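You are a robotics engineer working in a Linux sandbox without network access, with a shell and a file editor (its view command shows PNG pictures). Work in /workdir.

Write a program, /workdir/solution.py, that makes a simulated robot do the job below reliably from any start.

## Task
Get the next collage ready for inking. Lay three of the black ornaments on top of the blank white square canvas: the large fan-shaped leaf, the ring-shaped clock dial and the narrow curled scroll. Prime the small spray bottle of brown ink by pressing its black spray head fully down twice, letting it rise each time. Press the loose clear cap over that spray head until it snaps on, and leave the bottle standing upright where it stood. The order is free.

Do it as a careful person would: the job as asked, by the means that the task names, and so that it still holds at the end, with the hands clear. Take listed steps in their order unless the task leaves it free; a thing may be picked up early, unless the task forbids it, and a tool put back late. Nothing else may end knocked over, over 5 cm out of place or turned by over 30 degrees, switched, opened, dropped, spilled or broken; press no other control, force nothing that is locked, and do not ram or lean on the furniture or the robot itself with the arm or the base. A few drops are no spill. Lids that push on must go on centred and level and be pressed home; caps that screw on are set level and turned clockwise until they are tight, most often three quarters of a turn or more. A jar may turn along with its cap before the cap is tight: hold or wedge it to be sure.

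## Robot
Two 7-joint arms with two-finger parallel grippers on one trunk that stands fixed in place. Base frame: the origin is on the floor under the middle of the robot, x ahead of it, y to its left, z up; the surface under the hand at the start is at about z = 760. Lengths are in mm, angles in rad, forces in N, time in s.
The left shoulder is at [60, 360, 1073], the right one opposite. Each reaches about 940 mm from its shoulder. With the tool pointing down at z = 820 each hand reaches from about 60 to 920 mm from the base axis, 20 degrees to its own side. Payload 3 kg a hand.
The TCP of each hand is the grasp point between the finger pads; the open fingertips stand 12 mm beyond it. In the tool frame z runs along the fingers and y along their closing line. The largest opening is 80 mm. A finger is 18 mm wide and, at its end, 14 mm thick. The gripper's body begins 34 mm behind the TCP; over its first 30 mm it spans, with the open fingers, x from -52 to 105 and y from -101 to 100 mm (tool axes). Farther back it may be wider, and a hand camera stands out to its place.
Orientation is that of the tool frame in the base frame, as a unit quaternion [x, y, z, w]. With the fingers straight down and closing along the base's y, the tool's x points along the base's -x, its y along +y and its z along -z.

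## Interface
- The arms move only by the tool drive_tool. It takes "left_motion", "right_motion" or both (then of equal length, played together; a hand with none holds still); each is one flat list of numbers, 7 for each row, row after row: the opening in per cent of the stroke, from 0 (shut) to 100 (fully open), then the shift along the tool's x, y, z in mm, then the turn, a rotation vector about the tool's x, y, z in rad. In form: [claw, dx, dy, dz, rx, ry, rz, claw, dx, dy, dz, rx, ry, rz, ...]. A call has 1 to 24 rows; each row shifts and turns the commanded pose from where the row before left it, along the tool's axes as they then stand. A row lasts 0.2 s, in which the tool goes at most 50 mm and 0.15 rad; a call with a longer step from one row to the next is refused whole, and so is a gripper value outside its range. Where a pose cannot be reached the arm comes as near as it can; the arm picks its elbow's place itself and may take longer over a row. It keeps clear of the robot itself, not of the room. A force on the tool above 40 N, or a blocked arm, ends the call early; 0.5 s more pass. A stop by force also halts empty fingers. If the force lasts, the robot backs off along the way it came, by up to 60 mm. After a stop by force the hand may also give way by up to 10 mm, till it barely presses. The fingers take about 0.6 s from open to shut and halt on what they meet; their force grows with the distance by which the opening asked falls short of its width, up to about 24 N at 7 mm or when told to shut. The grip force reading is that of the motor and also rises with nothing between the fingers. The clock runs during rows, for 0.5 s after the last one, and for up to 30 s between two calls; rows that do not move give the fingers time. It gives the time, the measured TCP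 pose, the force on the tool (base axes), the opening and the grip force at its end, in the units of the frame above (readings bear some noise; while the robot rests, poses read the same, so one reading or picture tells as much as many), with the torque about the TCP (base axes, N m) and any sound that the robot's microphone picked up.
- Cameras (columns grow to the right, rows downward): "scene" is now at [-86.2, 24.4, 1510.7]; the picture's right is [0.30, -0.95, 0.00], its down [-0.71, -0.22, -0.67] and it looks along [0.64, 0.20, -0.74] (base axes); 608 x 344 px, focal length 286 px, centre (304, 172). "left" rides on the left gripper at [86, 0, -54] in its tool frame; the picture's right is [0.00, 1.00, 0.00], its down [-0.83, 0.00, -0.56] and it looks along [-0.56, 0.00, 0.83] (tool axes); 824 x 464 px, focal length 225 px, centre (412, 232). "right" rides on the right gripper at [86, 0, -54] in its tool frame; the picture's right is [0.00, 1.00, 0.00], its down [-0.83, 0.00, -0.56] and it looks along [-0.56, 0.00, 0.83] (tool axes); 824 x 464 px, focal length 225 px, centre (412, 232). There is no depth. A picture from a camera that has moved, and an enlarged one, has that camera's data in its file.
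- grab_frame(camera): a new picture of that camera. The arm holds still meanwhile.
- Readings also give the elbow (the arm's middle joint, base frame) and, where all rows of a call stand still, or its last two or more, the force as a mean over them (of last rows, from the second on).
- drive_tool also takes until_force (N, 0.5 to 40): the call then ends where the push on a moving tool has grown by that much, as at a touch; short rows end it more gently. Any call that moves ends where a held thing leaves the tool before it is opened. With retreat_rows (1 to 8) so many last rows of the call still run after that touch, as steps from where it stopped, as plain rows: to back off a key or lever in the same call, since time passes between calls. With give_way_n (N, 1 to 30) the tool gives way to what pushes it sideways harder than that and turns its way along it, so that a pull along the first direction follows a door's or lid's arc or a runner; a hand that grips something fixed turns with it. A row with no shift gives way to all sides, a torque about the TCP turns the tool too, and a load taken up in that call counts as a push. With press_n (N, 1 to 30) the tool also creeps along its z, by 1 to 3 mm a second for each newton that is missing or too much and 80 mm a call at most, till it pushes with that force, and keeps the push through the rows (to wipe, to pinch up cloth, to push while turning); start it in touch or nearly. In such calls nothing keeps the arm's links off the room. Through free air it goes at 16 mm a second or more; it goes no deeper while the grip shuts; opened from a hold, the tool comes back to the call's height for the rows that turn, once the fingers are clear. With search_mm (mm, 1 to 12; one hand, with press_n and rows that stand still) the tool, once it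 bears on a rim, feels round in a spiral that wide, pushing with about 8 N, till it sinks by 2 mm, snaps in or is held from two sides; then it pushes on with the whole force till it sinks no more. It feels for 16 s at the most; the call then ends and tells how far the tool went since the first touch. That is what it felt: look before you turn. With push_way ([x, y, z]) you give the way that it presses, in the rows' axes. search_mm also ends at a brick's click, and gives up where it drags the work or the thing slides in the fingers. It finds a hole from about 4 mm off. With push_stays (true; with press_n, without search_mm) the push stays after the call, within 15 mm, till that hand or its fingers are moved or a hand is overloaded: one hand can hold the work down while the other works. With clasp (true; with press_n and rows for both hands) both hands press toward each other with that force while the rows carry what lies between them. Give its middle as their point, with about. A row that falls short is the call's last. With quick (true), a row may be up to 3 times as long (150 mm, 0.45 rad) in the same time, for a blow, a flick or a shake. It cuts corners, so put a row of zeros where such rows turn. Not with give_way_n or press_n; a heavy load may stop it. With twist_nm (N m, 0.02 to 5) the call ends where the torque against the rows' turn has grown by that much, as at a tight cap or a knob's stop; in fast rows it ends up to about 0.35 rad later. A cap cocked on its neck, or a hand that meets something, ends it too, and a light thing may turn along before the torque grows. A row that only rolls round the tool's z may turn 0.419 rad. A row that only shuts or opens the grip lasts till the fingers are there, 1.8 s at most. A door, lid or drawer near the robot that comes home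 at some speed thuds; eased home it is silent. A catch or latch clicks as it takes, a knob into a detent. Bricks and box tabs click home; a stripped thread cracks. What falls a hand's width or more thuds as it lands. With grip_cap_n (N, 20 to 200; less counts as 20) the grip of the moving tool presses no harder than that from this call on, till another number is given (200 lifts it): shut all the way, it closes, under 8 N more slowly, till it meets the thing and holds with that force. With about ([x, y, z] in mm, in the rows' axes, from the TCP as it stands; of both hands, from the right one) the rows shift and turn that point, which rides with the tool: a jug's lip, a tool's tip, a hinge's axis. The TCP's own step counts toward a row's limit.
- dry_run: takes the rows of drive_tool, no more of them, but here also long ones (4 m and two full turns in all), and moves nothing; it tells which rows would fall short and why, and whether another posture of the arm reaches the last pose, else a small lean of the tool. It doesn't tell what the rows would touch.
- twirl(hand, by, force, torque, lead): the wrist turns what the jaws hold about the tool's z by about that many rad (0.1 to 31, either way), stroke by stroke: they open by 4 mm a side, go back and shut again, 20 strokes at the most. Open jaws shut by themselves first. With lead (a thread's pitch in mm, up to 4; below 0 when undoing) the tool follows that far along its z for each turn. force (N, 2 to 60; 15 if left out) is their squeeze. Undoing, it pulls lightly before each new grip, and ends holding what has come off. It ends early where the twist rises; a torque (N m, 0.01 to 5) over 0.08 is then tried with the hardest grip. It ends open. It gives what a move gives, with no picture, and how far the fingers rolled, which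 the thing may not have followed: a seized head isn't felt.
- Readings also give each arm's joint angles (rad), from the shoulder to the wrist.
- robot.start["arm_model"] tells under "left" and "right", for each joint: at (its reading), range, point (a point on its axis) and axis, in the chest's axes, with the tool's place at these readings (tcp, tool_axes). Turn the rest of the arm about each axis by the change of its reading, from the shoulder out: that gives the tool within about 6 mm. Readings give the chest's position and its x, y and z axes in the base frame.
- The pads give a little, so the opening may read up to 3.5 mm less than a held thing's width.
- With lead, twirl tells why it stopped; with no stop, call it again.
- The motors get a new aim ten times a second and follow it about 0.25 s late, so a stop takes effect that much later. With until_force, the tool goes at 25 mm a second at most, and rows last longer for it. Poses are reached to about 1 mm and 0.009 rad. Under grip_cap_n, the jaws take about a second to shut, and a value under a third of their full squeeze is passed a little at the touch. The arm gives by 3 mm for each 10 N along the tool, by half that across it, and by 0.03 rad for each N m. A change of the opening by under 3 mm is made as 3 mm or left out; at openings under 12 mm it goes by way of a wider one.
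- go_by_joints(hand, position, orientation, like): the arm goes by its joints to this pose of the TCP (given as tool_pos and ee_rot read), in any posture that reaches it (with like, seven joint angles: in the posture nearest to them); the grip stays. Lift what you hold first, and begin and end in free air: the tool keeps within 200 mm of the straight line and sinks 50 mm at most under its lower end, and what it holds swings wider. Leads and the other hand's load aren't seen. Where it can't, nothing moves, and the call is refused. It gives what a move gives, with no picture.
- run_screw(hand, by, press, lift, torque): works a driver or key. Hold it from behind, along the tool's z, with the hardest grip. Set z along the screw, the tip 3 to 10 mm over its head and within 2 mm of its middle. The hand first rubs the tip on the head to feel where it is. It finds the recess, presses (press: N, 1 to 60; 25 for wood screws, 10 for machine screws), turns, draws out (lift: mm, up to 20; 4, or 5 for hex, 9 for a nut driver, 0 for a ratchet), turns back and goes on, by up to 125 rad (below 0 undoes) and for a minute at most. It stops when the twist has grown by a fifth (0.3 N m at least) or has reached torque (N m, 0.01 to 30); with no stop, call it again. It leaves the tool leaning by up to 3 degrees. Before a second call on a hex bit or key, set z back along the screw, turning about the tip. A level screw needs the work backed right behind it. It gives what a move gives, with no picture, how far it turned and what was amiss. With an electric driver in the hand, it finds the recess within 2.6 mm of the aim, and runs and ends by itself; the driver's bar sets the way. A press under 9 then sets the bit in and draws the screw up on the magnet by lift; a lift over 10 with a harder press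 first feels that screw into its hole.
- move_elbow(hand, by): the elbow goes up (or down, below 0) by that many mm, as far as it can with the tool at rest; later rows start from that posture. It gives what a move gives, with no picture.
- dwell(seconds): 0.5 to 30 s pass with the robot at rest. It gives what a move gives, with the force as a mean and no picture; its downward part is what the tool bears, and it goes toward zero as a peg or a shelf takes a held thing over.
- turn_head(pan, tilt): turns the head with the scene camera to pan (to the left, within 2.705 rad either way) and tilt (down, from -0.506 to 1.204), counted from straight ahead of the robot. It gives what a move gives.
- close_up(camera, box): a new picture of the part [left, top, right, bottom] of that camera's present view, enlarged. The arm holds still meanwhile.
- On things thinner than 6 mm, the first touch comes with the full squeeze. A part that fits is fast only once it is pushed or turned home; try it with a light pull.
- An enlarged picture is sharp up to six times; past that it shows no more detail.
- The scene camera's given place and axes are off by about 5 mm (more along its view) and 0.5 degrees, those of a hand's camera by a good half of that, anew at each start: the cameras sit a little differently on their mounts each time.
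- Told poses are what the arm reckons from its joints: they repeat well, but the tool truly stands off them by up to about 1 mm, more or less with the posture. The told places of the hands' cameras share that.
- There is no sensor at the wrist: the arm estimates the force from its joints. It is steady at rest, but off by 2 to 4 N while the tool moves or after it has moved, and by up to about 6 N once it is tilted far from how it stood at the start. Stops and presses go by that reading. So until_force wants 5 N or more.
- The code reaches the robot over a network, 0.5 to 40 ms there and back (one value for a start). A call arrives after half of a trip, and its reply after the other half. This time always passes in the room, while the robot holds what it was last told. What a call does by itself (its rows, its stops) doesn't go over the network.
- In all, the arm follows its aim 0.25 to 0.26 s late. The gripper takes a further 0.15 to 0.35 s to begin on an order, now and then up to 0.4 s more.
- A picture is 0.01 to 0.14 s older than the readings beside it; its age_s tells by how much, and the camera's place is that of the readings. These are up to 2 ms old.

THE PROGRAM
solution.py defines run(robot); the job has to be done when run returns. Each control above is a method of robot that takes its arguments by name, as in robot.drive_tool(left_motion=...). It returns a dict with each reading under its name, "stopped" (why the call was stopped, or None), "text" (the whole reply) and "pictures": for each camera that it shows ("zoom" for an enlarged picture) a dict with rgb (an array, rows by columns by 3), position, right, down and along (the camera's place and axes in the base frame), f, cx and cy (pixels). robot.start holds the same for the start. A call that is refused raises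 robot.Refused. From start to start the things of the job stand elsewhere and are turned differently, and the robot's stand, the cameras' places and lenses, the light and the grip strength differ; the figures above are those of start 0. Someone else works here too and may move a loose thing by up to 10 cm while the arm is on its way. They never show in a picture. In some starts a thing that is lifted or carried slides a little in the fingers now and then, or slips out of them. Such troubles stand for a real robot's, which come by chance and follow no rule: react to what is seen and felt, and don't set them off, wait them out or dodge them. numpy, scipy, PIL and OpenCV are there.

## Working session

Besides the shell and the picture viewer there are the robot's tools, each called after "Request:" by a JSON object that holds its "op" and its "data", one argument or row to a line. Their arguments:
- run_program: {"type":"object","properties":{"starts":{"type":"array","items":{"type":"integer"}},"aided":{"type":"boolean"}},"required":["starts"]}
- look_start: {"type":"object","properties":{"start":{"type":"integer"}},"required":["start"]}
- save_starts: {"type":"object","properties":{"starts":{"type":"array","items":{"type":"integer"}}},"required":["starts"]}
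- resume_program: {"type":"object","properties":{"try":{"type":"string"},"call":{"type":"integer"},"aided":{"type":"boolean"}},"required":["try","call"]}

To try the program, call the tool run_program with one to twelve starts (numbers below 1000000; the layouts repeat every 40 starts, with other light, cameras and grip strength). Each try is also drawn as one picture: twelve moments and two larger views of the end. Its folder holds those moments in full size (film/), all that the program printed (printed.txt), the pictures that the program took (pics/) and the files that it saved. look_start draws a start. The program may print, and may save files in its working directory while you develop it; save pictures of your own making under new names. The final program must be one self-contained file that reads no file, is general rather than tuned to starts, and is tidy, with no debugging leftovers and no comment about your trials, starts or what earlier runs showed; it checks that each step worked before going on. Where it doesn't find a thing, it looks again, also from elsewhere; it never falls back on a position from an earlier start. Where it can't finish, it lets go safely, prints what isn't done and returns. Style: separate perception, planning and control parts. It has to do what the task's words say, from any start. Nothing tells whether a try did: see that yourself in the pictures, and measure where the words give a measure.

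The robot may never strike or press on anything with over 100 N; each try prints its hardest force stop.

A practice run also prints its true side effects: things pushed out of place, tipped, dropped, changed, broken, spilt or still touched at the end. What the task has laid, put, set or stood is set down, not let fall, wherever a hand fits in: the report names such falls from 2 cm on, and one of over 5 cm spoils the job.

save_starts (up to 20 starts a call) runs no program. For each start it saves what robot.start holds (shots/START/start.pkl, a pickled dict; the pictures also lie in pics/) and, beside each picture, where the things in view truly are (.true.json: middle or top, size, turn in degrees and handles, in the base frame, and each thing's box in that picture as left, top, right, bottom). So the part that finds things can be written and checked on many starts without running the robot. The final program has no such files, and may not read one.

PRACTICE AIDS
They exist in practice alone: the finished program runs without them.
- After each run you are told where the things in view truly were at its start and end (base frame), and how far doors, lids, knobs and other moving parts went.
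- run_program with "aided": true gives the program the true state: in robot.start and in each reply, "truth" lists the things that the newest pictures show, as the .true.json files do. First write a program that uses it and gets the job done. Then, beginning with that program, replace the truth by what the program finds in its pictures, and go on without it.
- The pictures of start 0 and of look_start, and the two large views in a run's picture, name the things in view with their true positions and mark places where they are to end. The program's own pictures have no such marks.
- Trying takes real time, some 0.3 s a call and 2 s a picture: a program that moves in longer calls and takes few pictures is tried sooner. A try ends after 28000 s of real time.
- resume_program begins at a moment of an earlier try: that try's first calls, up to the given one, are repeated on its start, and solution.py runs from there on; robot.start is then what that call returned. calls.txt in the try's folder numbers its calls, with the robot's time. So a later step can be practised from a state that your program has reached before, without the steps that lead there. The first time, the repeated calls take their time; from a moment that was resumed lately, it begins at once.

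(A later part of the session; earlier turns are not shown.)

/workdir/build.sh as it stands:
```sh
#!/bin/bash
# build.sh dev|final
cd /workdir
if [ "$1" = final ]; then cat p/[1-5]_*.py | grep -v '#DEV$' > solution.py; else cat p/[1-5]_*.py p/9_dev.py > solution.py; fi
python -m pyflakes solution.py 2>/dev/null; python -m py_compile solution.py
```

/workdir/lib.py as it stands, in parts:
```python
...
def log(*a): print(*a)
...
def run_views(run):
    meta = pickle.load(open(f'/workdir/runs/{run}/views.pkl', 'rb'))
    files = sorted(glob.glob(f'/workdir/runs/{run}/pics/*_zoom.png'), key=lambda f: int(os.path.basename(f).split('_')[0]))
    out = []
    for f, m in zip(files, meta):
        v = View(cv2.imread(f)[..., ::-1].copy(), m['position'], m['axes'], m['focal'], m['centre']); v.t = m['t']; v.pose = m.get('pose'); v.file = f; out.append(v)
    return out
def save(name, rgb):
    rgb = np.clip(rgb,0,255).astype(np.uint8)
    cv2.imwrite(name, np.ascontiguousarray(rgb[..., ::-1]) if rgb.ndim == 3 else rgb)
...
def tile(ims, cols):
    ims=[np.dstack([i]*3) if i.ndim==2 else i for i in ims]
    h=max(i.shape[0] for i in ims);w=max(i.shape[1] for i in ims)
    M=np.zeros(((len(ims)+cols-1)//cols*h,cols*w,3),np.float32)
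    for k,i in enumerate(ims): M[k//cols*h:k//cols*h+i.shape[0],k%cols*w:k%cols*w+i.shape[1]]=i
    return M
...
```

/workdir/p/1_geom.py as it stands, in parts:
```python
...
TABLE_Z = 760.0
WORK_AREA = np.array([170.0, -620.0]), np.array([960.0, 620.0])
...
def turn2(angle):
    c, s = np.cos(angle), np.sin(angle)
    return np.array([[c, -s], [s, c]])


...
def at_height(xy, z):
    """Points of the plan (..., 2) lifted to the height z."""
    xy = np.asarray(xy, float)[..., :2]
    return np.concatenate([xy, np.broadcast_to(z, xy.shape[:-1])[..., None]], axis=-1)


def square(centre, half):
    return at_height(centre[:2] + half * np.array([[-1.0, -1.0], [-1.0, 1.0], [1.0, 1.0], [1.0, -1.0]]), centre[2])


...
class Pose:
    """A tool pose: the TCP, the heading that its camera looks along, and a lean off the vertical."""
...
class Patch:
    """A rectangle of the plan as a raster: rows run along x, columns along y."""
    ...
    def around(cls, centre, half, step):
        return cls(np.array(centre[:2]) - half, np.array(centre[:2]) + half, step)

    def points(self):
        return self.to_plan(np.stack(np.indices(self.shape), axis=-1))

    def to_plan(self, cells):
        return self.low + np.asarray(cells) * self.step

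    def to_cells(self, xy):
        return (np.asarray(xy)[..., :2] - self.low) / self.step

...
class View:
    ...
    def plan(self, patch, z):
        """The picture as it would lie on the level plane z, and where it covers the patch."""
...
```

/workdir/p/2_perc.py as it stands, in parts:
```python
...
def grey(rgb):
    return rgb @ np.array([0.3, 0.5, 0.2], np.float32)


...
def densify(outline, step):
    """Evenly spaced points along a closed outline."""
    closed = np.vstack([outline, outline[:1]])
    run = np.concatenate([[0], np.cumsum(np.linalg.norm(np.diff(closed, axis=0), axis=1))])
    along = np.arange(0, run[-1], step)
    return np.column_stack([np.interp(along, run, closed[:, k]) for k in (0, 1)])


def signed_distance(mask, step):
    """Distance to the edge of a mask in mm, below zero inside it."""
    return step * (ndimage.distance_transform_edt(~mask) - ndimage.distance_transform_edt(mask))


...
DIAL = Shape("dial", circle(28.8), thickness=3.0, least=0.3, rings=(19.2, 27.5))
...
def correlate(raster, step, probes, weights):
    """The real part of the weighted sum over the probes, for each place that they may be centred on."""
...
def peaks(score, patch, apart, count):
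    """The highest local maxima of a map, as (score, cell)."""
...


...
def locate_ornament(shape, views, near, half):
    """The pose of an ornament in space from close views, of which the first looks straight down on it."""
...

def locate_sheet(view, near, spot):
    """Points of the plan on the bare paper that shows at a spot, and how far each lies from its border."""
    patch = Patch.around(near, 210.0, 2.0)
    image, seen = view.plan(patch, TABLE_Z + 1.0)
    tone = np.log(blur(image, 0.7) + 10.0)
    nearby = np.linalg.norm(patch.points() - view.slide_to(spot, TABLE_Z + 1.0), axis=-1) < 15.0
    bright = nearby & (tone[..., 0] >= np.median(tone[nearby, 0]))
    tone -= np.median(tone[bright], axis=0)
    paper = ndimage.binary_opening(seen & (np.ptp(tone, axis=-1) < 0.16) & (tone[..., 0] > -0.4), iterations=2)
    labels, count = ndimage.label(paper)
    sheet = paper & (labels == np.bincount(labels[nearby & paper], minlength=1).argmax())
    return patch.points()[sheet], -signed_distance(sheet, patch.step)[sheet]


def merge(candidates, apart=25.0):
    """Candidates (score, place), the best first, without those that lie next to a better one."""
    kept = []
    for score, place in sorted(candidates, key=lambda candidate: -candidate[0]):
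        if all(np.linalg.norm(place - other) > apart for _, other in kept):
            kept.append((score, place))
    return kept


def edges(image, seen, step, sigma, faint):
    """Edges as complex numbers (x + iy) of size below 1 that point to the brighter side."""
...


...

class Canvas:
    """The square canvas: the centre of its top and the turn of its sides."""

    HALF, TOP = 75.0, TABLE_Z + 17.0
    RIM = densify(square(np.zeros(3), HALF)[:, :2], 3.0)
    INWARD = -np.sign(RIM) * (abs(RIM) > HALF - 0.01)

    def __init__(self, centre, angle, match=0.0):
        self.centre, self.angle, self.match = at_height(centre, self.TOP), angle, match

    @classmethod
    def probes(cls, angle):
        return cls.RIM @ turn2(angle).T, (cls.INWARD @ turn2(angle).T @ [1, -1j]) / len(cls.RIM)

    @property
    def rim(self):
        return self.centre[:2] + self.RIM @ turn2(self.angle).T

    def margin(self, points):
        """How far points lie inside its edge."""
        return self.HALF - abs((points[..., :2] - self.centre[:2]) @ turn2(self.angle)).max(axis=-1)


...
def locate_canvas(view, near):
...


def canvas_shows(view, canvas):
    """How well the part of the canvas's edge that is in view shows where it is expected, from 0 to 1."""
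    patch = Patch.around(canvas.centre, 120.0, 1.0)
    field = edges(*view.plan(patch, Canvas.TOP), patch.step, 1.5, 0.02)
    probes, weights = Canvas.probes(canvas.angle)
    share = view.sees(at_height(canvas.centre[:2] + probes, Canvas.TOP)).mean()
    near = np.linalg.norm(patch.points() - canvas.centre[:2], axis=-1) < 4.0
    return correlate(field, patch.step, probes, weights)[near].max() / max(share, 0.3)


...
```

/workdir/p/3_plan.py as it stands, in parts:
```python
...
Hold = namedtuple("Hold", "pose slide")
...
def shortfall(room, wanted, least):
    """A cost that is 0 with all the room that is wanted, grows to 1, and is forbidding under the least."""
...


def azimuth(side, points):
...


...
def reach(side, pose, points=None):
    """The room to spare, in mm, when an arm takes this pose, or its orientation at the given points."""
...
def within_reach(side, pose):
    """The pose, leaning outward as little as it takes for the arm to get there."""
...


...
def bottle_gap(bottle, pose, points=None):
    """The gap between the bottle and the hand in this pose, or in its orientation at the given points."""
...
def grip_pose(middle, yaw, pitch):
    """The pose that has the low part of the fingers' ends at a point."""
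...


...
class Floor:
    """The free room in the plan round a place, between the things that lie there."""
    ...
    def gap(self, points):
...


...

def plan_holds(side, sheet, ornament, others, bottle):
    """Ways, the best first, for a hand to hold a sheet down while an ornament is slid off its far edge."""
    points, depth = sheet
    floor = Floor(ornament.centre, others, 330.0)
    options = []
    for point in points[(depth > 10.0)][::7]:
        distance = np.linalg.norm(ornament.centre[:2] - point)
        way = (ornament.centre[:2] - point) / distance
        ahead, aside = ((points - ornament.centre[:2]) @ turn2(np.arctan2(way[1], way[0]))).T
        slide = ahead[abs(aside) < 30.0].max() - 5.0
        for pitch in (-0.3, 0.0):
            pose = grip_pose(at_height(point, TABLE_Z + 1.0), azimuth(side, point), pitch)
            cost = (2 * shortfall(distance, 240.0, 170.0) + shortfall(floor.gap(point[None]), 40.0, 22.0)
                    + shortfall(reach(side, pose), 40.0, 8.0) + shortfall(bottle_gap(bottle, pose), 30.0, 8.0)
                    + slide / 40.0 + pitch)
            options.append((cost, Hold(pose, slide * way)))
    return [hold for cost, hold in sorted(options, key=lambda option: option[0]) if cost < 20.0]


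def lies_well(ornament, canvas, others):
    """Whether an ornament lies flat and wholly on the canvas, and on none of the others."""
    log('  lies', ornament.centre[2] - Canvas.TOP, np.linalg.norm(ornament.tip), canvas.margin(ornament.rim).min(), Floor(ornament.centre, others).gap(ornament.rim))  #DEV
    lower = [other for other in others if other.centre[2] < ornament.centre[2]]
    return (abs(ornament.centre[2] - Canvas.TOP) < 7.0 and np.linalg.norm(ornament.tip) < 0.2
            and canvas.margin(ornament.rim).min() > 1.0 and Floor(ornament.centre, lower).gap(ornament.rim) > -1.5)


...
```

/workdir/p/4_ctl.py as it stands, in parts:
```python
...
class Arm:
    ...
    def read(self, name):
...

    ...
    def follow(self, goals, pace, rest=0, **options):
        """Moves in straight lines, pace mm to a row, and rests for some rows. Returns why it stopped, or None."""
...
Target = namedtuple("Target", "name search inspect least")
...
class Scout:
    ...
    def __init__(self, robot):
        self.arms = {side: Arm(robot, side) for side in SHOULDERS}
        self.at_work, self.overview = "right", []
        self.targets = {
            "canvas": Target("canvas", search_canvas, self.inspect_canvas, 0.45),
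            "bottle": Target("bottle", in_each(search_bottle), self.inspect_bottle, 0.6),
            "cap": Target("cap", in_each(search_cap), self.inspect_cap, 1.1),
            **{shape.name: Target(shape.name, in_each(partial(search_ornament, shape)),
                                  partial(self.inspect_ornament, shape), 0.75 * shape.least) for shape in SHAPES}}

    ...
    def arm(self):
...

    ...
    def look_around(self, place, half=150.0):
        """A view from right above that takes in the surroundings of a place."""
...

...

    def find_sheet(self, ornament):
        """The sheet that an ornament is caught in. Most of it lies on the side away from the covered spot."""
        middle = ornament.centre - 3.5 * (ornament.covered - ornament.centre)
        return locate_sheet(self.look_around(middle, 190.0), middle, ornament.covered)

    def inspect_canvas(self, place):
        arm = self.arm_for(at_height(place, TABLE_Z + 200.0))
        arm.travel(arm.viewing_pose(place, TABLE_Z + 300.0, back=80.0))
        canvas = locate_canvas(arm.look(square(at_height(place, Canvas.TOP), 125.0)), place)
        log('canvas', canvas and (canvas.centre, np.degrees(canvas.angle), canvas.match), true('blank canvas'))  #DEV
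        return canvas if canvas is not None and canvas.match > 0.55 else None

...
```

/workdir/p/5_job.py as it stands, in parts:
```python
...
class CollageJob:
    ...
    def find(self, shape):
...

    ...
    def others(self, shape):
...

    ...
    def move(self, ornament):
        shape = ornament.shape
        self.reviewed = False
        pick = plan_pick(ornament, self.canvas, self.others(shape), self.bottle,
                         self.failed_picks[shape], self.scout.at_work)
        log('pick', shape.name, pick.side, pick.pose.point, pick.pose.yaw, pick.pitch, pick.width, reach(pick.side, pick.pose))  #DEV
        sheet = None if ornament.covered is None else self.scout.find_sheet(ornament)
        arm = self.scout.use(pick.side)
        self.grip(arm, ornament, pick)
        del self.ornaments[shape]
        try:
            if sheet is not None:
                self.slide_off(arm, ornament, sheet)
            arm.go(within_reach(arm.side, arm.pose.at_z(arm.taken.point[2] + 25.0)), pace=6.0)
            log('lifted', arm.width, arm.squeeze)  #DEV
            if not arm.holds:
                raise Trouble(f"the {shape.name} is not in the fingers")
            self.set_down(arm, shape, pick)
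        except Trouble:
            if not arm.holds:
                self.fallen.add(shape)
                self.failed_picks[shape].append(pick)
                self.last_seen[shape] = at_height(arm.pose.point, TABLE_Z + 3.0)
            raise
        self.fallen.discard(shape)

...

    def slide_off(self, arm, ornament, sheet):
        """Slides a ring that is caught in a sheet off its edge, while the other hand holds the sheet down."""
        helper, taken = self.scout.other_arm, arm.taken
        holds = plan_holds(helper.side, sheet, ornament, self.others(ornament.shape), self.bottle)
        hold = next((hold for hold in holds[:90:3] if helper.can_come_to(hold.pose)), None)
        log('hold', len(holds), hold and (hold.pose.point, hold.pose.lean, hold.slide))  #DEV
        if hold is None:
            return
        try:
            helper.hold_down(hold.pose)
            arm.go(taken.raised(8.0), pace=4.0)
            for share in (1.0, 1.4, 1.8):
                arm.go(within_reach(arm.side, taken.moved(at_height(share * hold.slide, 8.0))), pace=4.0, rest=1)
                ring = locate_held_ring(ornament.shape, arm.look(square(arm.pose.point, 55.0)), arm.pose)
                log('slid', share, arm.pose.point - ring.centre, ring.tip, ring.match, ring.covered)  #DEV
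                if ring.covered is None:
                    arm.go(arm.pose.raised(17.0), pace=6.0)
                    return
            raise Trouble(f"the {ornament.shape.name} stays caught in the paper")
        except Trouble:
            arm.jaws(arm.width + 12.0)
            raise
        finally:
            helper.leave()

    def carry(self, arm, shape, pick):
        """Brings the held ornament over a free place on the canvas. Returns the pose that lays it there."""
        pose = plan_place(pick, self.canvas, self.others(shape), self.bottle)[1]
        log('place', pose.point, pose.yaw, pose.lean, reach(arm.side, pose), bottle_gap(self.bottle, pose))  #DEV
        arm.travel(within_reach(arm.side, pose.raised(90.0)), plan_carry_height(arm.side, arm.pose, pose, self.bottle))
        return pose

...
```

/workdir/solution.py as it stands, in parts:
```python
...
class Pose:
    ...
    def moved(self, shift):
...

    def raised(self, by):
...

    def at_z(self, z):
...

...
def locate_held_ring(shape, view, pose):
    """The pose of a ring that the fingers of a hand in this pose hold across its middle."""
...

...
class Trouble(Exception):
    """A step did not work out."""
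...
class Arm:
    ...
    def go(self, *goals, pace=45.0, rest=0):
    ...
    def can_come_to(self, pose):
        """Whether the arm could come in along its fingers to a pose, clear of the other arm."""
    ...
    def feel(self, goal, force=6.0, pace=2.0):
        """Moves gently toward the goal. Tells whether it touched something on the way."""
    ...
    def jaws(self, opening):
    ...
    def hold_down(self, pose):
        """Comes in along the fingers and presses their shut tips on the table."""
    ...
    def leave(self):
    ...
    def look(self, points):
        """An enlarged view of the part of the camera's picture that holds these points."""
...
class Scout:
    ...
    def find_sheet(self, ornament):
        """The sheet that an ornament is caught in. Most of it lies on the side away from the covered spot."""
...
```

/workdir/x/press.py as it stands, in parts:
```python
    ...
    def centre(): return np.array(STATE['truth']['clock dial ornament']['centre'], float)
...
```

```bash
cd /workdir; python - <<'E'
s=open('p/2_perc.py').read()
a=s.index("def locate_sheet"); b=s.index("def merge")
s=s[:a]+s[b:]
a=s.index("class Canvas:"); b=s.index("def canvas_shows")
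s=s[:a]+'''class Panel:
    """A pale rectangle: the centre of its top and the turn of its sides. Its kinds give HALF, TOP and TURNS."""

    def __init__(self, centre, angle, match=0.0):
        self.centre, self.angle, self.match = at_height(centre, self.TOP), angle, match

    @classmethod
    def probes(cls, angle):
        rim = densify(square(np.zeros(3), cls.HALF)[:, :2], 3.0)
        inward = -np.sign(rim) * (abs(rim) > cls.HALF - 0.01)
        return rim @ turn2(angle).T, (inward @ turn2(angle).T @ [1, -1j]) / len(rim)

    @property
    def rim(self):
        return self.centre[:2] + self.probes(self.angle)[0]

    def margin(self, points):
        """How far points lie inside its edge."""
        return (self.HALF - abs((points[..., :2] - self.centre[:2]) @ turn2(self.angle))).min(axis=-1)


class Canvas(Panel):
    HALF, TOP, TURNS = np.array([75.0, 75.0]), TABLE_Z + 17.0, np.radians(np.arange(0, 90, 2))


class Sheet(Panel):
    """The scrap paper that the ornaments lie on. bare holds places on it where nothing lies."""

    HALF, TOP, TURNS = np.array([148.5, 105.0]), TABLE_Z + 1.0, np.radians(np.arange(0, 180, 1.5))
    bare = ()


def match_panel(kind, views, patch, count):
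    """The best places of a kind of panel in these views."""
    plans = [view.plan(patch, kind.TOP) for view in views]
    field = sum(edges(image, seen, patch.step, 1.5, 0.02) for image, seen in plans)
    field = field / np.maximum(sum(seen.astype(int) for _, seen in plans), 1)
    scores = np.array([correlate(field, patch.step, *kind.probes(angle)) for angle in kind.TURNS])
    return [kind(patch.to_plan(cell), kind.TURNS[scores.argmax(axis=0)[cell]], score)
            for score, cell in peaks(scores.max(axis=0), patch, 60.0, count)]


def search_panel(kind, views):
    return [(panel.match, panel.centre) for panel in match_panel(kind, views, Patch(*WORK_AREA, 1.5), 3)]


def locate_panel(kind, view, near):
    found = match_panel(kind, [view], Patch.around(near, 220.0, 1.0), 1)
    return found[0] if found else None


def bare_paper(view, sheet):
    """Places on a sheet with nothing but white paper for a fingertip's width around."""
    patch = Patch.around(sheet.centre, 185.0, 2.0)
    image, seen = view.plan(patch, Sheet.TOP)
    inside, level = seen & (sheet.margin(patch.points()) > 0.0), grey(image)
    white = inside & (level > 0.72 * np.percentile(level[inside], 75))
    return patch.points()[::3, ::3][signed_distance(white, patch.step)[::3, ::3] < -12.0]


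'''+s[b:]
open('p/2_perc.py','w').write(s)

s=open('p/3_plan.py').read()
a=s.index("def plan_holds"); b=s.index("def lies_well")
s=s[:a]+'''def plan_holds(side, sheet, ring, others, bottle):
    """Ways, the best first, for a hand to hold a sheet down while a ring is slid wholly past its far edge."""
    floor, rim = Floor(ring.centre, others, 330.0), sheet.rim - ring.centre[:2]
    options = []
    for point in sheet.bare:
        distance = np.linalg.norm(ring.centre[:2] - point)
        way = (ring.centre[:2] - point) / distance
        ahead, aside = (rim @ turn2(np.arctan2(way[1], way[0]))).T
        slide = ahead[abs(aside) < 40.0].max(initial=0.0) + ring.shape.outline.max() + 8.0
        for pitch in (-0.3, 0.0):
            pose = grip_pose(at_height(point, Sheet.TOP), azimuth(side, point), pitch)
            cost = (2 * shortfall(distance, 240.0, 170.0) + shortfall(floor.gap(point[None]), 40.0, 22.0)
                    + shortfall(reach(side, pose), 40.0, 8.0) + shortfall(bottle_gap(bottle, pose), 30.0, 8.0)
                    + slide / 40.0 + pitch)
            options.append((cost, Hold(pose, slide * way)))
    return [hold for cost, hold in sorted(options, key=lambda option: option[0]) if cost < 20.0]


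def may_be_caught(ornament, canvas):
    """Whether an ornament beside the canvas is a ring that runs under something or is held up off the table."""
    return (ornament.shape.round and canvas.margin(ornament.centre) < 0.0
            and (ornament.covered is not None or ornament.centre[2] > TABLE_Z + 4.0))


'''+s[b:]
open('p/3_plan.py','w').write(s)

s=open('p/4_ctl.py').read()
s=s.replace('''Target("canvas", search_canvas, self.inspect_canvas, 0.45),
''','''Target("canvas", partial(search_panel, Canvas), self.inspect_canvas, 0.45),
            "paper": Target("paper", partial(search_panel, Sheet), self.inspect_sheet, 0.3),
''')
a=s.index("    def find_sheet"); b=s.index("    def inspect_canvas")
s=s[:a]+'''    def inspect_sheet(self, place):
        view = self.look_around(place, 190.0)
        sheet = locate_panel(Sheet, view, place)
        log('sheet', sheet and (sheet.centre, np.degrees(sheet.angle), sheet.match))  #DEV
        if sheet is None or sheet.match < 0.35:
            return None
        sheet.bare = bare_paper(view, sheet)
        return sheet

'''+s[b:]
s=s.replace("locate_canvas(arm.look","locate_panel(Canvas, arm.look")
open('p/4_ctl.py','w').write(s)
E
cat > t9.py <<'E'
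import lib,time
from lib import *
ims=[]
for run,ts,tw,near in (('040_start92',(269,271,273),277,(772.5,189.3,772.4)),('040_start92',(230,232,234),238,(775,204,773)),('040_start91',(268,270,273),276,(779.5,56.6,766.8))):
    V = run_views(run); at=lambda t:min(V,key=lambda v:abs(v.t-t))
    t0=time.time()
    f=search_panel(Sheet,[v for v in V if abs(v.position[2]-1180)<8][:6]); print(f, time.time()-t0)
    o = locate_ornament(DIAL,[at(t) for t in ts],np.array(near),50.0)
    sh = locate_panel(Sheet,at(tw),f[0][1]); sh.bare=bare_paper(at(tw),sh); print(sh.centre,np.degrees(sh.angle),sh.match,len(sh.bare),time.time()-t0)
    H=plan_holds('right',sh,o,[],np.array([420,-170,836.]))
    for h in H[:60:12]:
        e=within_reach('left',Pose(at_height(o.centre[:2]+h.slide,797),4.71)); print('  ',h.pose.point,h.slide,e.lean,reach('left',e))
    patch = Patch.around(sh.centre, 230.0, 1.0); im,seen=at(tw).plan(patch,761); im=im.copy()
    for pts,col in ((sh.rim,(255,0,0)),(sh.bare,(0,0,255)),(o.rim[:,:2]+H[0].slide,(255,255,0)),(H[0].pose.point[None],(0,255,0))):
        for k in patch.to_cells(pts).astype(int): im[max(k[0]-1,0):k[0]+2,max(k[1]-1,0):k[1]+2]=col
    ims+=[im]
save('v/a.png', tile(ims,3))
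E
python t9.py
```

```text
[(0.7160259485244751, array([686., 130., 761.])), (0.43084847927093506, array([612.5, 128.5, 761. ])), (0.2948196828365326, array([326., 217., 761.]))] 3.7404022216796875
  covered 1.0781215
[677. 115. 761.] 3.0000000000000004 0.7914570569992065 300 6.976288557052612
   [541.25 129.27 775.41] [89.36 23.52] [-0.03 -0.15] 16.644085819175302
   [541.21 159.3  775.41] [88.08 11.82] [-0.03 -0.15] 15.710764913523803
   [541.17 189.34 775.41] [88.06  0.45] [-0.03 -0.15] 13.457683680789842
   [547.38  39.13 775.41] [81.13 54.17] [-0.01 -0.05] 11.308749154897555
   [583.44  21.05 775.41] [73.08 64.93] [0. 0.] 11.018841200445195
[(0.7160259485244751, array([686., 130., 761.])), (0.43084847927093506, array([612.5, 128.5, 761. ])), (0.2948196828365326, array([326., 217., 761.]))] 3.831540107727051
  covered 1.0174018
[683. 130. 761.] 1.5000000000000002 0.7185572385787964 291 7.118682384490967
   [553.28 114.23 775.41] [92.   37.43] [-0.02 -0.15] 15.762353528970834
   [583.41  42.08 775.41] [76.54 64.46] [-0.01 -0.05] 16.12781615221445
   [577.4   48.1  775.41] [78.81 62.01] [-0.01 -0.05] 13.595645072765706
   [553.38  42.12 775.41] [81.16 59.18] [-0.01 -0.05] 10.943260385865983
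   [547.23 150.29 775.41] [94.1  22.52] [-0.02 -0.15] 11.424632142605105
[(0.6664966344833374, array([686., -20., 761.])), (0.34623444080352783, array([ 326. , -114.5,  761. ])), (0.31763073801994324, array([326. , -18.5, 761. ]))] 4.22987699508667
  covered 1.0186386
[684. -21. 761.] 1.5000000000000002 0.6891061663627625 321 7.531681060791016
   [548.43  -0.95 775.41] [90.25 22.77] [-0.13 -0.38] 13.450916929320215
   [548.42  11.08 775.41] [90.33 18.13] [-0.13 -0.38] 11.869283234588579
   [554.46 -12.98 775.41] [89.72 27.99] [-0.13 -0.38] 15.615675358296244
   [566.53 -61.1  775.41] [83.83 46.37] [-0.09 -0.29] 13.056579104789762
   [560.46 -12.99 775.41] [89.61 28.72] [-0.13 -0.38] 15.94975216743046
```

View /workdir/v/a.png

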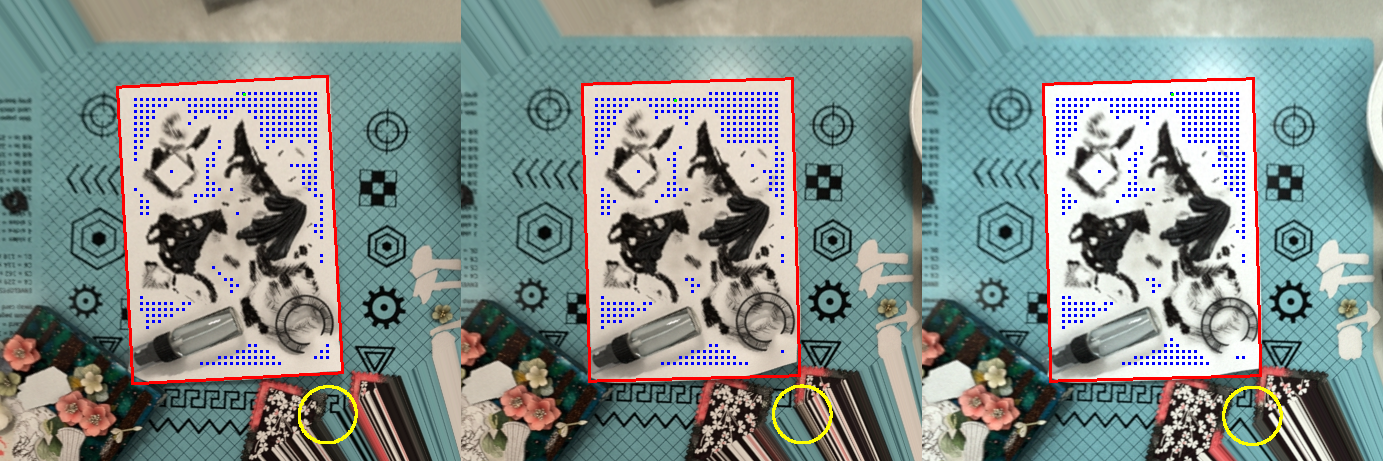

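```bash
cd /workdir; python - <<'E'
s=open('p/3_plan.py').read()
a=s.index("def plan_holds"); b=s.index("def may_be_caught")
s=s[:a]+'''def plan_holds(side, pick, sheet, ring, others, bottle):
    """Ways, the best first, for a hand to hold a sheet down while a picked ring is slid wholly past its edge."""
    floor, rim = Floor(ring.centre, others, 330.0), sheet.rim - ring.centre[:2]
    options = []
    for point in sheet.bare:
        distance = np.linalg.norm(ring.centre[:2] - point)
        way = (ring.centre[:2] - point) / distance
        ahead, aside = (rim @ turn2(np.arctan2(way[1], way[0]))).T
        slide = ahead[abs(aside) < 40.0].max(initial=0.0) + ring.shape.outline.max() + 8.0
        stretch = max(10.0 - reach(pick.side, pick.pose.moved(at_height(slide * way, 24.0))), 0.0)
        for pitch in (-0.3, 0.0):
            pose = grip_pose(at_height(point, Sheet.TOP), azimuth(side, point), pitch)
            cost = (2 * shortfall(distance, 240.0, 170.0) + shortfall(floor.gap(point[None]), 40.0, 22.0)
                    + shortfall(reach(side, pose), 40.0, 8.0) + shortfall(bottle_gap(bottle, pose), 30.0, 8.0)
                    + shortfall(-slide, -80.0, -130.0) + stretch / 50.0 + pitch)
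            options.append((cost, Hold(pose, slide * way)))
    return [hold for cost, hold in sorted(options, key=lambda option: option[0]) if cost < 19.0]


'''+s[b:]
open('p/3_plan.py','w').write(s)
s=open('p/5_job.py').read()
s=s.replace('''        sheet = None if ornament.covered is None else self.scout.find_sheet(ornament)
''','''        sheet = self.scout.find("paper") if may_be_caught(ornament, self.canvas) else None
''').replace('''            if sheet is not None:
                self.slide_off(arm, ornament, sheet)
''','''            if sheet is not None and sheet.margin(ornament.rim).max() > 0.0:
                self.slide_off(arm, ornament, pick, sheet)
''')
a=s.index("    def slide_off"); b=s.index("    def carry")
s=s[:a]+'''    def slide_off(self, arm, ring, pick, sheet):
        """Slides a ring that is caught in the sheet off its edge, while the other hand holds the sheet down."""
        helper, taken = self.scout.other_arm, arm.taken
        holds = plan_holds(helper.side, pick, sheet, ring, self.others(ring.shape), self.bottle)
        hold = next((hold for hold in holds[::4] if helper.can_come_to(hold.pose)), None)
        log('hold', len(holds), hold and (hold.pose.point, hold.pose.lean, hold.slide))  #DEV
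        if hold is None and ring.covered is None:
            return
        try:
            if hold is None:
                raise Trouble("there is no place to hold the paper down")
            helper.hold_down(hold.pose)
            arm.go(taken.raised(8.0), within_reach(arm.side, taken.moved(at_height(hold.slide, 24.0))), pace=4.0, rest=2)
            held = locate_held_ring(ring.shape, arm.look(square(arm.pose.point, 55.0)), arm.pose)
            log('slid', arm.pose.point, arm.pose.lean, arm.pose.point - held.centre, held.tip, held.match, held.covered)  #DEV
            if held.covered is not None and held.match > 0.0:
                raise Trouble(f"the {ring.shape.name} stays caught in the paper")
        except Trouble:
            arm.feel(arm.pose.at_z(taken.point[2]), force=5.0)
            arm.jaws(arm.width + 12.0)
            raise
        finally:
            helper.leave()

'''+s[b:]
open('p/5_job.py','w').write(s)
E
./build.sh dev; awk 'length>120 && !/#DEV/' solution.py | head -20
```

```text
        probes, weights = self.weighted((circle(radius), 0.6), (circle(radius - 2.4), -0.2), (circle(radius + 2.4), -0.2))
    return "left the tool" in reason and all(grips_something(readings, side) for side in SIGNS if f"{side} hand" in reason)
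        return wound(self.side, Pose.from_axes(self.read("tool_pos"), Rotation.from_quat(self.read("ee_rot")).as_matrix()))
        camera = View(None, pose.point + pose.axes @ self.eye, pose.axes @ self.eye_axes, self.lens.focal, self.lens.centre)
            arm.go(taken.raised(8.0), within_reach(arm.side, taken.moved(at_height(hold.slide, 24.0))), pace=4.0, rest=2)
JOB = ('acanthus leaf ornament', 'blank canvas', 'clock dial ornament', 'scroll ornament', 'brown ink mister', 'brown ink mister clear overcap')
    if extra or (r['stopped'] and 'as much as was asked' not in r['stopped']): log('   !!', arm.side, r[arm.side + '_tool_pos'], r['stopped'], extra)
    absorb(reply); STATE['views'].append(dict(position=view.position, axes=view.axes, focal=view.focal, centre=view.centre, t=STATE['t'], pose=STATE.get('pose')))
```

```bash
cd /workdir; python - <<'E'
s=open('p/5_job.py').read()
s=s.replace('''            arm.go(taken.raised(8.0), within_reach(arm.side, taken.moved(at_height(hold.slide, 24.0))), pace=4.0, rest=2)
''','''            beyond = within_reach(arm.side, taken.moved(at_height(hold.slide, 24.0)))
            arm.go(taken.raised(8.0), beyond, pace=4.0, rest=2)
''').replace("held.match > 0.0:","held.match > ring.shape.least:").replace('''            arm.feel(arm.pose.at_z(taken.point[2]), force=5.0)
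''','''            arm.follow([arm.pose.at_z(taken.point[2])], 2.0, until_force=5.0)
''')
open('p/5_job.py','w').write(s)
E
./build.sh dev; sed -n '/^    def move/,/^    def grip/p' p/5_job.py
```

```text
    def move(self, ornament):
        shape = ornament.shape
        self.reviewed = False
        pick = plan_pick(ornament, self.canvas, self.others(shape), self.bottle,
                         self.failed_picks[shape], self.scout.at_work)
        log('pick', shape.name, pick.side, pick.pose.point, pick.pose.yaw, pick.pitch, pick.width, reach(pick.side, pick.pose))  #DEV
        sheet = self.scout.find("paper") if may_be_caught(ornament, self.canvas) else None
        arm = self.scout.use(pick.side)
        self.grip(arm, ornament, pick)
        del self.ornaments[shape]
        try:
            if sheet is not None and sheet.margin(ornament.rim).max() > 0.0:
                self.slide_off(arm, ornament, pick, sheet)
            arm.go(within_reach(arm.side, arm.pose.at_z(arm.taken.point[2] + 25.0)), pace=6.0)
            log('lifted', arm.width, arm.squeeze)  #DEV
            if not arm.holds:
                raise Trouble(f"the {shape.name} is not in the fingers")
            self.set_down(arm, shape, pick)
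        except Trouble:
            if not arm.holds:
                self.fallen.add(shape)
                self.failed_picks[shape].append(pick)
                self.last_seen[shape] = at_height(arm.pose.point, TABLE_Z + 3.0)
            raise
        self.fallen.discard(shape)

    def grip(self, arm, ornament, pick):
```

Request:
{"op": "run_program", "data": {
  "starts": [91,92,50,131,132,171,172,11],
  "aided": true
}}

```text
start 91: the program ran to its end; ended at 586 s after 361 calls; force stops 0; side effects: none; picture: runs/042_start91/film.png
truly, at the start (base frame, mm): acanthus leaf ornament middle [681.0, 22.0, 764.0], turned -90.0 degrees; blank canvas middle [295.0, 219.0, 768.0], turned -96.0 degrees; clock dial ornament middle [779.0, 57.0, 766.0], turned -78.0 degrees; scroll ornament middle [700.0, -58.0, 763.0], turned -90.0 degrees; brown ink mister spray head middle [420.0, -170.0, 859.0], slid to -0.0 (shut 0.0, open 5.0); brown ink mister pump collar middle [420.0, -170.0, 806.0], turned -90.0 degrees; paper violet middle [558.0, 242.0, 789.0], turned -90.0 degrees; teal ink mister spray head middle [580.0, -480.0, 859.0], slid to -0.0 (shut 0.0, open 5.0); teal ink mister clear overcap middle [580.0, -480.0, 856.0], turned -90.0 degrees; paper violet middle [616.0, 228.0, 789.0], turned -90.0 degrees; paper violet middle [593.0, 271.0, 789.0], turned -90.0 degrees; teal ink mister pump collar middle [580.0, -480.0, 806.0], turned -90.0 degrees; paper violet middle [556.0, 298.0, 789.0], turned -90.0 degrees; trinket dish middle [593.0, 271.0, 782.0], turned -90.0 degrees; pressed sisal pad middle [593.0, 271.0, 774.0], turned -90.0 degrees; paper violet middle [639.0, 276.0, 789.0], turned -90.0 degrees
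truly, at the end (base frame, mm): acanthus leaf ornament middle [334.0, 244.0, 779.0], turned -160.0 degrees; blank canvas middle [295.0, 219.0, 768.0], turned -96.0 degrees; clock dial ornament middle [326.0, 178.0, 778.0], turned -69.0 degrees; scroll ornament middle [255.0, 173.0, 779.0], turned -78.0 degrees; brown ink mister spray head middle [418.0, -171.0, 859.0], slid to -0.0 (shut 0.0, open 5.0); brown ink mister pump collar middle [418.0, -171.0, 806.0], turned -90.0 degrees
truly, parts that move: brown ink mister spray head slides from 0 (shut) to 5 (open) mm: -0 at the start, -0 to 5 on the way, -0 at the end; teal ink mister spray head slides from 0 (shut) to 5 (open) mm: -0 at the start, -0 to -0 on the way, -0 at the end; water mister spray head slides from 0 (shut) to 5 (open) mm: -0 at the start, -0 to -0 on the way, -0 at the end

start 92: the program ran to its end; ended at 477 s after 317 calls; force stops 0; side effects: none; picture: runs/042_start92/film.png
truly, at the start (base frame, mm): acanthus leaf ornament middle [681.0, 172.0, 764.0], turned -90.0 degrees; blank canvas middle [359.0, 140.0, 768.0], turned 107.0 degrees; clock dial ornament middle [776.0, 203.0, 773.0], turned -36.0 degrees; scroll ornament middle [700.0, 92.0, 763.0], turned -90.0 degrees; brown ink mister spray head middle [420.0, -20.0, 859.0], slid to -0.0 (shut 0.0, open 5.0); brown ink mister pump collar middle [420.0, -20.0, 806.0], turned -90.0 degrees; teal ink mister spray head middle [580.0, -330.0, 859.0], slid to -0.0 (shut 0.0, open 5.0); teal ink mister clear overcap middle [580.0, -330.0, 856.0], turned -90.0 degrees; paper violet middle [558.0, 392.0, 789.0], turned -90.0 degrees; teal ink mister pump collar middle [580.0, -330.0, 806.0], turned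 -90.0 degrees; paper violet middle [616.0, 378.0, 789.0], turned -90.0 degrees; paper violet middle [593.0, 421.0, 789.0], turned -90.0 degrees; trinket dish middle [593.0, 421.0, 782.0], turned -90.0 degrees; paper violet middle [556.0, 448.0, 789.0], turned -90.0 degrees; pressed sisal pad middle [593.0, 421.0, 774.0], turned -90.0 degrees; brown ink mister clear overcap middle [390.0, -120.0, 775.0], turned -90.0 degrees
truly, at the end (base frame, mm): acanthus leaf ornament middle [378.0, 187.0, 779.0], turned -47.0 degrees; blank canvas middle [359.0, 140.0, 768.0], turned 107.0 degrees; clock dial ornament middle [404.0, 116.0, 778.0], turned -34.0 degrees; scroll ornament middle [329.0, 82.0, 779.0], turned -104.0 degrees; brown ink mister spray head middle [419.0, -22.0, 859.0], slid to -0.0 (shut 0.0, open 5.0); brown ink mister pump collar middle [419.0, -22.0, 806.0], turned -89.0 degrees
truly, parts that move: brown ink mister spray head slides from 0 (shut) to 5 (open) mm: -0 at the start, -0 to 5 on the way, -0 at the end; teal ink mister spray head slides from 0 (shut) to 5 (open) mm: -0 at the start, -0 to -0 on the way, -0 at the end; water mister spray head slides from 0 (shut) to 5 (open) mm: -0 at the start, -0 to -0 on the way, -0 at the end

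start 50: the program ran to its end; ended at 430 s after 299 calls; force stops 0; side effects: leaf ornament was dropped, not set down; acanthus leaf ornament was let fall 15 cm into its place; picture: runs/042_start50/film.png
truly, at the start (base frame, mm): acanthus leaf ornament middle [682.0, 72.0, 764.0], turned -90.0 degrees; blank canvas middle [369.0, 258.0, 768.0], turned -109.0 degrees; clock dial ornament middle [612.0, 87.0, 763.0], turned -110.0 degrees; scroll ornament middle [700.0, -8.0, 763.0], turned -90.0 degrees; brown ink mister spray head middle [420.0, -120.0, 859.0], slid to -0.0 (shut 0.0, open 5.0); brown ink mister pump collar middle [420.0, -120.0, 806.0], turned -90.0 degrees; teal ink mister spray head middle [580.0, -430.0, 859.0], slid to -0.0 (shut 0.0, open 5.0); teal ink mister clear overcap middle [580.0, -430.0, 856.0], turned -90.0 degrees; brown ink mister clear overcap middle [390.0, -220.0, 775.0], turned -90.0 degrees; teal ink mister pump collar middle [580.0, -430.0, 806.0], turned -90.0 degrees; brown ink mister middle [420.0, -120.0, 797.0], turned -90.0 degrees; paper violet middle [558.0, 292.0, 789.0], turned -90.0 degrees; paper violet middle [615.0, 278.0, 789.0], turned -90.0 degrees; paper violet middle [593.0, 322.0, 789.0], turned -90.0 degrees; teal ink mister middle [580.0, -430.0, 797.0], turned -90.0 degrees; paper violet middle [556.0, 348.0, 789.0], turned -90.0 degrees
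truly, at the end (base frame, mm): acanthus leaf ornament middle [325.0, 234.0, 779.0], turned 100.0 degrees; blank canvas middle [369.0, 258.0, 768.0], turned -109.0 degrees; clock dial ornament middle [415.0, 279.0, 778.0], turned -104.0 degrees; scroll ornament middle [359.0, 318.0, 779.0], turned -89.0 degrees; brown ink mister spray head middle [418.0, -121.0, 859.0], slid to -0.0 (shut 0.0, open 5.0); brown ink mister pump collar middle [418.0, -121.0, 806.0], turned -90.0 degrees
truly, parts that move: brown ink mister spray head slides from 0 (shut) to 5 (open) mm: -0 at the start, -0 to 5 on the way, -0 at the end; teal ink mister spray head slides from 0 (shut) to 5 (open) mm: -0 at the start, -0 to -0 on the way, -0 at the end

start 131: the program ran to its end; ended at 473 s after 295 calls; force stops 0; side effects: scrap paper was pushed out of place; picture: runs/042_start131/film.png
truly, at the start (base frame, mm): acanthus leaf ornament middle [681.0, 22.0, 764.0], turned -90.0 degrees; blank canvas middle [295.0, 219.0, 768.0], turned -96.0 degrees; clock dial ornament middle [779.0, 57.0, 769.0], turned -80.0 degrees; scroll ornament middle [700.0, -58.0, 763.0], turned -90.0 degrees; brown ink mister spray head middle [420.0, -170.0, 859.0], slid to -0.0 (shut 0.0, open 5.0); brown ink mister pump collar middle [420.0, -170.0, 806.0], turned -90.0 degrees; brown ink mister middle [420.0, -170.0, 797.0], turned -90.0 degrees; paper violet middle [616.0, 228.0, 789.0], turned -90.0 degrees; brown ink mister clear overcap middle [390.0, -270.0, 775.0], turned -90.0 degrees; paper violet middle [558.0, 242.0, 789.0], turned -90.0 degrees; teal ink mister spray head middle [580.0, -480.0, 859.0], slid to -0.0 (shut 0.0, open 5.0); teal ink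 mister clear overcap middle [580.0, -480.0, 856.0], turned -90.0 degrees; keyhole ornament middle [650.0, -250.0, 763.0], turned -90.0 degrees; paper violet middle [593.0, 271.0, 789.0], turned -90.0 degrees; filigree diamond ornament middle [650.0, -310.0, 762.0], turned -90.0 degrees; teal ink mister pump collar middle [580.0, -480.0, 806.0], turned -90.0 degrees
truly, at the end (base frame, mm): acanthus leaf ornament middle [337.0, 248.0, 779.0], turned -167.0 degrees; blank canvas middle [295.0, 219.0, 768.0], turned -96.0 degrees; clock dial ornament middle [326.0, 180.0, 778.0], turned -90.0 degrees; scroll ornament middle [256.0, 173.0, 779.0], turned -74.0 degrees; brown ink mister pump collar middle [418.0, -172.0, 806.0], turned -90.0 degrees
truly, parts that move: brown ink mister spray head slides from 0 (shut) to 5 (open) mm: -0 at the start, -0 to 5 on the way, -0 at the end; teal ink mister spray head slides from 0 (shut) to 5 (open) mm: -0 at the start, -0 to -0 on the way, -0 at the end; water mister spray head slides from 0 (shut) to 5 (open) mm: -0 at the start, -0 to -0 on the way, -0 at the end

start 132: the program ran to its end; ended at 463 s after 304 calls; force stops 0; side effects: none; picture: runs/042_start132/film.png
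truly, at the start (base frame, mm): acanthus leaf ornament middle [682.0, 172.0, 764.0], turned -90.0 degrees; blank canvas middle [359.0, 140.0, 768.0], turned 107.0 degrees; clock dial ornament middle [774.0, 206.0, 767.0], turned -39.0 degrees; scroll ornament middle [700.0, 92.0, 763.0], turned -90.0 degrees; brown ink mister spray head middle [420.0, -20.0, 859.0], slid to -0.0 (shut 0.0, open 5.0); brown ink mister pump collar middle [420.0, -20.0, 806.0], turned -90.0 degrees; paper violet middle [616.0, 378.0, 789.0], turned -90.0 degrees; paper violet middle [558.0, 392.0, 789.0], turned -90.0 degrees; paper violet middle [593.0, 421.0, 789.0], turned -90.0 degrees; trinket dish middle [593.0, 421.0, 782.0], turned -90.0 degrees; pressed sisal pad middle [593.0, 421.0, 774.0], turned -90.0 degrees; paper violet middle [639.0, 426.0, 789.0], turned -90.0 degrees; paper violet middle [556.0, 448.0, 789.0], turned -90.0 degrees; stout mushroom cut-out middle [709.0, 319.0, 761.0], turned -90.0 degrees; teal ink mister spray head middle [580.0, -330.0, 859.0], slid to -0.0 (shut 0.0, open 5.0); teal ink mister clear overcap middle [580.0, -330.0, 856.0], turned -90.0 degrees
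truly, at the end (base frame, mm): acanthus leaf ornament middle [316.0, 168.0, 779.0], turned -52.0 degrees; blank canvas middle [359.0, 140.0, 768.0], turned 107.0 degrees; clock dial ornament middle [383.0, 187.0, 778.0], turned -41.0 degrees; scroll ornament middle [330.0, 81.0, 779.0], turned -98.0 degrees; brown ink mister pump collar middle [418.0, -20.0, 806.0], turned -90.0 degrees
truly, parts that move: brown ink mister spray head slides from 0 (shut) to 5 (open) mm: -0 at the start, -0 to 5 on the way, -0 at the end; teal ink mister spray head slides from 0 (shut) to 5 (open) mm: -0 at the start, -0 to -0 on the way, -0 at the end; water mister spray head slides from 0 (shut) to 5 (open) mm: -0 at the start, -0 to -0 on the way, -0 at the end

start 171: the program ran to its end; ended at 524 s after 358 calls; force stops 0; side effects: none; picture: runs/042_start171/film.png
truly, at the start (base frame, mm): acanthus leaf ornament middle [681.0, 22.0, 764.0], turned -90.0 degrees; blank canvas middle [295.0, 219.0, 768.0], turned -96.0 degrees; clock dial ornament middle [778.0, 53.0, 766.0], turned -75.0 degrees; scroll ornament middle [700.0, -58.0, 763.0], turned -90.0 degrees; brown ink mister spray head middle [420.0, -170.0, 859.0], slid to -0.0 (shut 0.0, open 5.0); brown ink mister pump collar middle [420.0, -170.0, 806.0], turned -90.0 degrees; paper violet middle [616.0, 228.0, 789.0], turned -90.0 degrees; paper violet middle [558.0, 242.0, 789.0], turned -90.0 degrees; paper violet middle [593.0, 271.0, 789.0], turned -90.0 degrees; brown ink mister middle [420.0, -170.0, 797.0], turned -90.0 degrees; paper violet middle [639.0, 276.0, 789.0], turned -90.0 degrees; trinket dish middle [593.0, 271.0, 782.0], turned -90.0 degrees; paper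 violet middle [556.0, 298.0, 789.0], turned -90.0 degrees; pressed sisal pad middle [593.0, 271.0, 774.0], turned -90.0 degrees; paper violet middle [604.0, 316.0, 789.0], turned -90.0 degrees; brown ink mister clear overcap middle [390.0, -270.0, 775.0], turned -90.0 degrees
truly, at the end (base frame, mm): acanthus leaf ornament middle [335.0, 245.0, 779.0], turned -160.0 degrees; blank canvas middle [295.0, 219.0, 768.0], turned -96.0 degrees; clock dial ornament middle [326.0, 179.0, 778.0], turned -71.0 degrees; scroll ornament middle [255.0, 172.0, 779.0], turned -66.0 degrees; brown ink mister pump collar middle [421.0, -168.0, 806.0], turned -91.0 degrees
truly, parts that move: brown ink mister spray head slides from 0 (shut) to 5 (open) mm: -0 at the start, -0 to 5 on the way, -0 at the end; water mister spray head slides from 0 (shut) to 5 (open) mm: -0 at the start, -0 to -0 on the way, -0 at the end; teal ink mister spray head slides from 0 (shut) to 5 (open) mm: -0 at the start, -0 to -0 on the way, -0 at the end

start 172: the program ran to its end; ended at 433 s after 282 calls; force stops 0; side effects: none; picture: runs/042_start172/film.png
truly, at the start (base frame, mm): acanthus leaf ornament middle [681.0, 172.0, 764.0], turned -90.0 degrees; blank canvas middle [359.0, 140.0, 768.0], turned 107.0 degrees; clock dial ornament middle [777.0, 202.0, 773.0], turned -36.0 degrees; scroll ornament middle [700.0, 93.0, 763.0], turned -90.0 degrees; brown ink mister spray head middle [420.0, -20.0, 859.0], slid to -0.0 (shut 0.0, open 5.0); brown ink mister pump collar middle [420.0, -20.0, 806.0], turned -90.0 degrees; teal ink mister spray head middle [580.0, -330.0, 859.0], slid to -0.0 (shut 0.0, open 5.0); teal ink mister clear overcap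 middle [580.0, -330.0, 856.0], turned -90.0 degrees; paper violet middle [558.0, 392.0, 789.0], turned -90.0 degrees; teal ink mister pump collar middle [580.0, -330.0, 806.0], turned -90.0 degrees; brown ink mister middle [420.0, -20.0, 797.0], turned -90.0 degrees; paper violet middle [615.0, 378.0, 789.0], turned -90.0 degrees; keyhole ornament middle [650.0, -100.0, 763.0], turned -90.0 degrees; filigree diamond ornament middle [650.0, -160.0, 762.0], turned -90.0 degrees; paper violet middle [593.0, 422.0, 789.0], turned -90.0 degrees; paper violet middle [556.0, 448.0, 789.0], turned -90.0 degrees
truly, at the end (base frame, mm): acanthus leaf ornament middle [318.0, 167.0, 779.0], turned -50.0 degrees; blank canvas middle [359.0, 140.0, 768.0], turned 107.0 degrees; clock dial ornament middle [382.0, 185.0, 778.0], turned -32.0 degrees; scroll ornament middle [329.0, 83.0, 779.0], turned -108.0 degrees; brown ink mister spray head middle [420.0, -21.0, 859.0], slid to -0.0 (shut 0.0, open 5.0); brown ink mister pump collar middle [420.0, -21.0, 806.0], turned -90.0 degrees
truly, parts that move: brown ink mister spray head slides from 0 (shut) to 5 (open) mm: -0 at the start, -0 to 5 on the way, -0 at the end; teal ink mister spray head slides from 0 (shut) to 5 (open) mm: -0 at the start, -0 to -0 on the way, -0 at the end; water mister spray head slides from 0 (shut) to 5 (open) mm: -0 at the start, -0 to -0 on the way, -0 at the end

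start 11: the program ran to its end; ended at 489 s after 318 calls; force stops 0; side effects: none; picture: runs/042_start11/film.png
truly, at the start (base frame, mm): acanthus leaf ornament middle [682.0, 22.0, 764.0], turned -90.0 degrees; blank canvas middle [295.0, 219.0, 768.0], turned -96.0 degrees; clock dial ornament middle [780.0, 51.0, 775.0], turned -67.0 degrees; scroll ornament middle [700.0, -58.0, 763.0], turned -90.0 degrees; brown ink mister spray head middle [420.0, -170.0, 859.0], slid to -0.0 (shut 0.0, open 5.0); brown ink mister pump collar middle [420.0, -170.0, 806.0], turned -90.0 degrees; paper violet middle [558.0, 242.0, 789.0], turned -90.0 degrees; paper violet middle [616.0, 228.0, 789.0], turned -90.0 degrees; paper violet middle [593.0, 271.0, 789.0], turned -90.0 degrees; paper violet middle [556.0, 298.0, 789.0], turned -90.0 degrees; trinket dish middle [593.0, 271.0, 782.0], turned -90.0 degrees; pressed sisal pad middle [593.0, 271.0, 774.0], turned -90.0 degrees; paper violet middle [639.0, 276.0, 789.0], turned -90.0 degrees; paper violet middle [604.0, 316.0, 789.0], turned -90.0 degrees; teal ink mister spray head middle [580.0, -480.0, 859.0], slid to -0.0 (shut 0.0, open 5.0); teal ink mister clear overcap middle [580.0, -480.0, 856.0], turned -90.0 degrees
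truly, at the end (base frame, mm): acanthus leaf ornament middle [333.0, 247.0, 779.0], turned -160.0 degrees; blank canvas middle [295.0, 219.0, 768.0], turned -96.0 degrees; clock dial ornament middle [329.0, 180.0, 778.0], turned -81.0 degrees; scroll ornament middle [267.0, 174.0, 779.0], turned -49.0 degrees; brown ink mister pump collar middle [419.0, -172.0, 806.0], turned -91.0 degrees
truly, parts that move: brown ink mister spray head slides from 0 (shut) to 5 (open) mm: -0 at the start, -0 to 5 on the way, -0 at the end; teal ink mister spray head slides from 0 (shut) to 5 (open) mm: -0 at the start, -0 to -0 on the way, -0 at the end; water mister spray head slides from 0 (shut) to 5 (open) mm: -0 at the start, -0 to -0 on the way, -0 at the end
```

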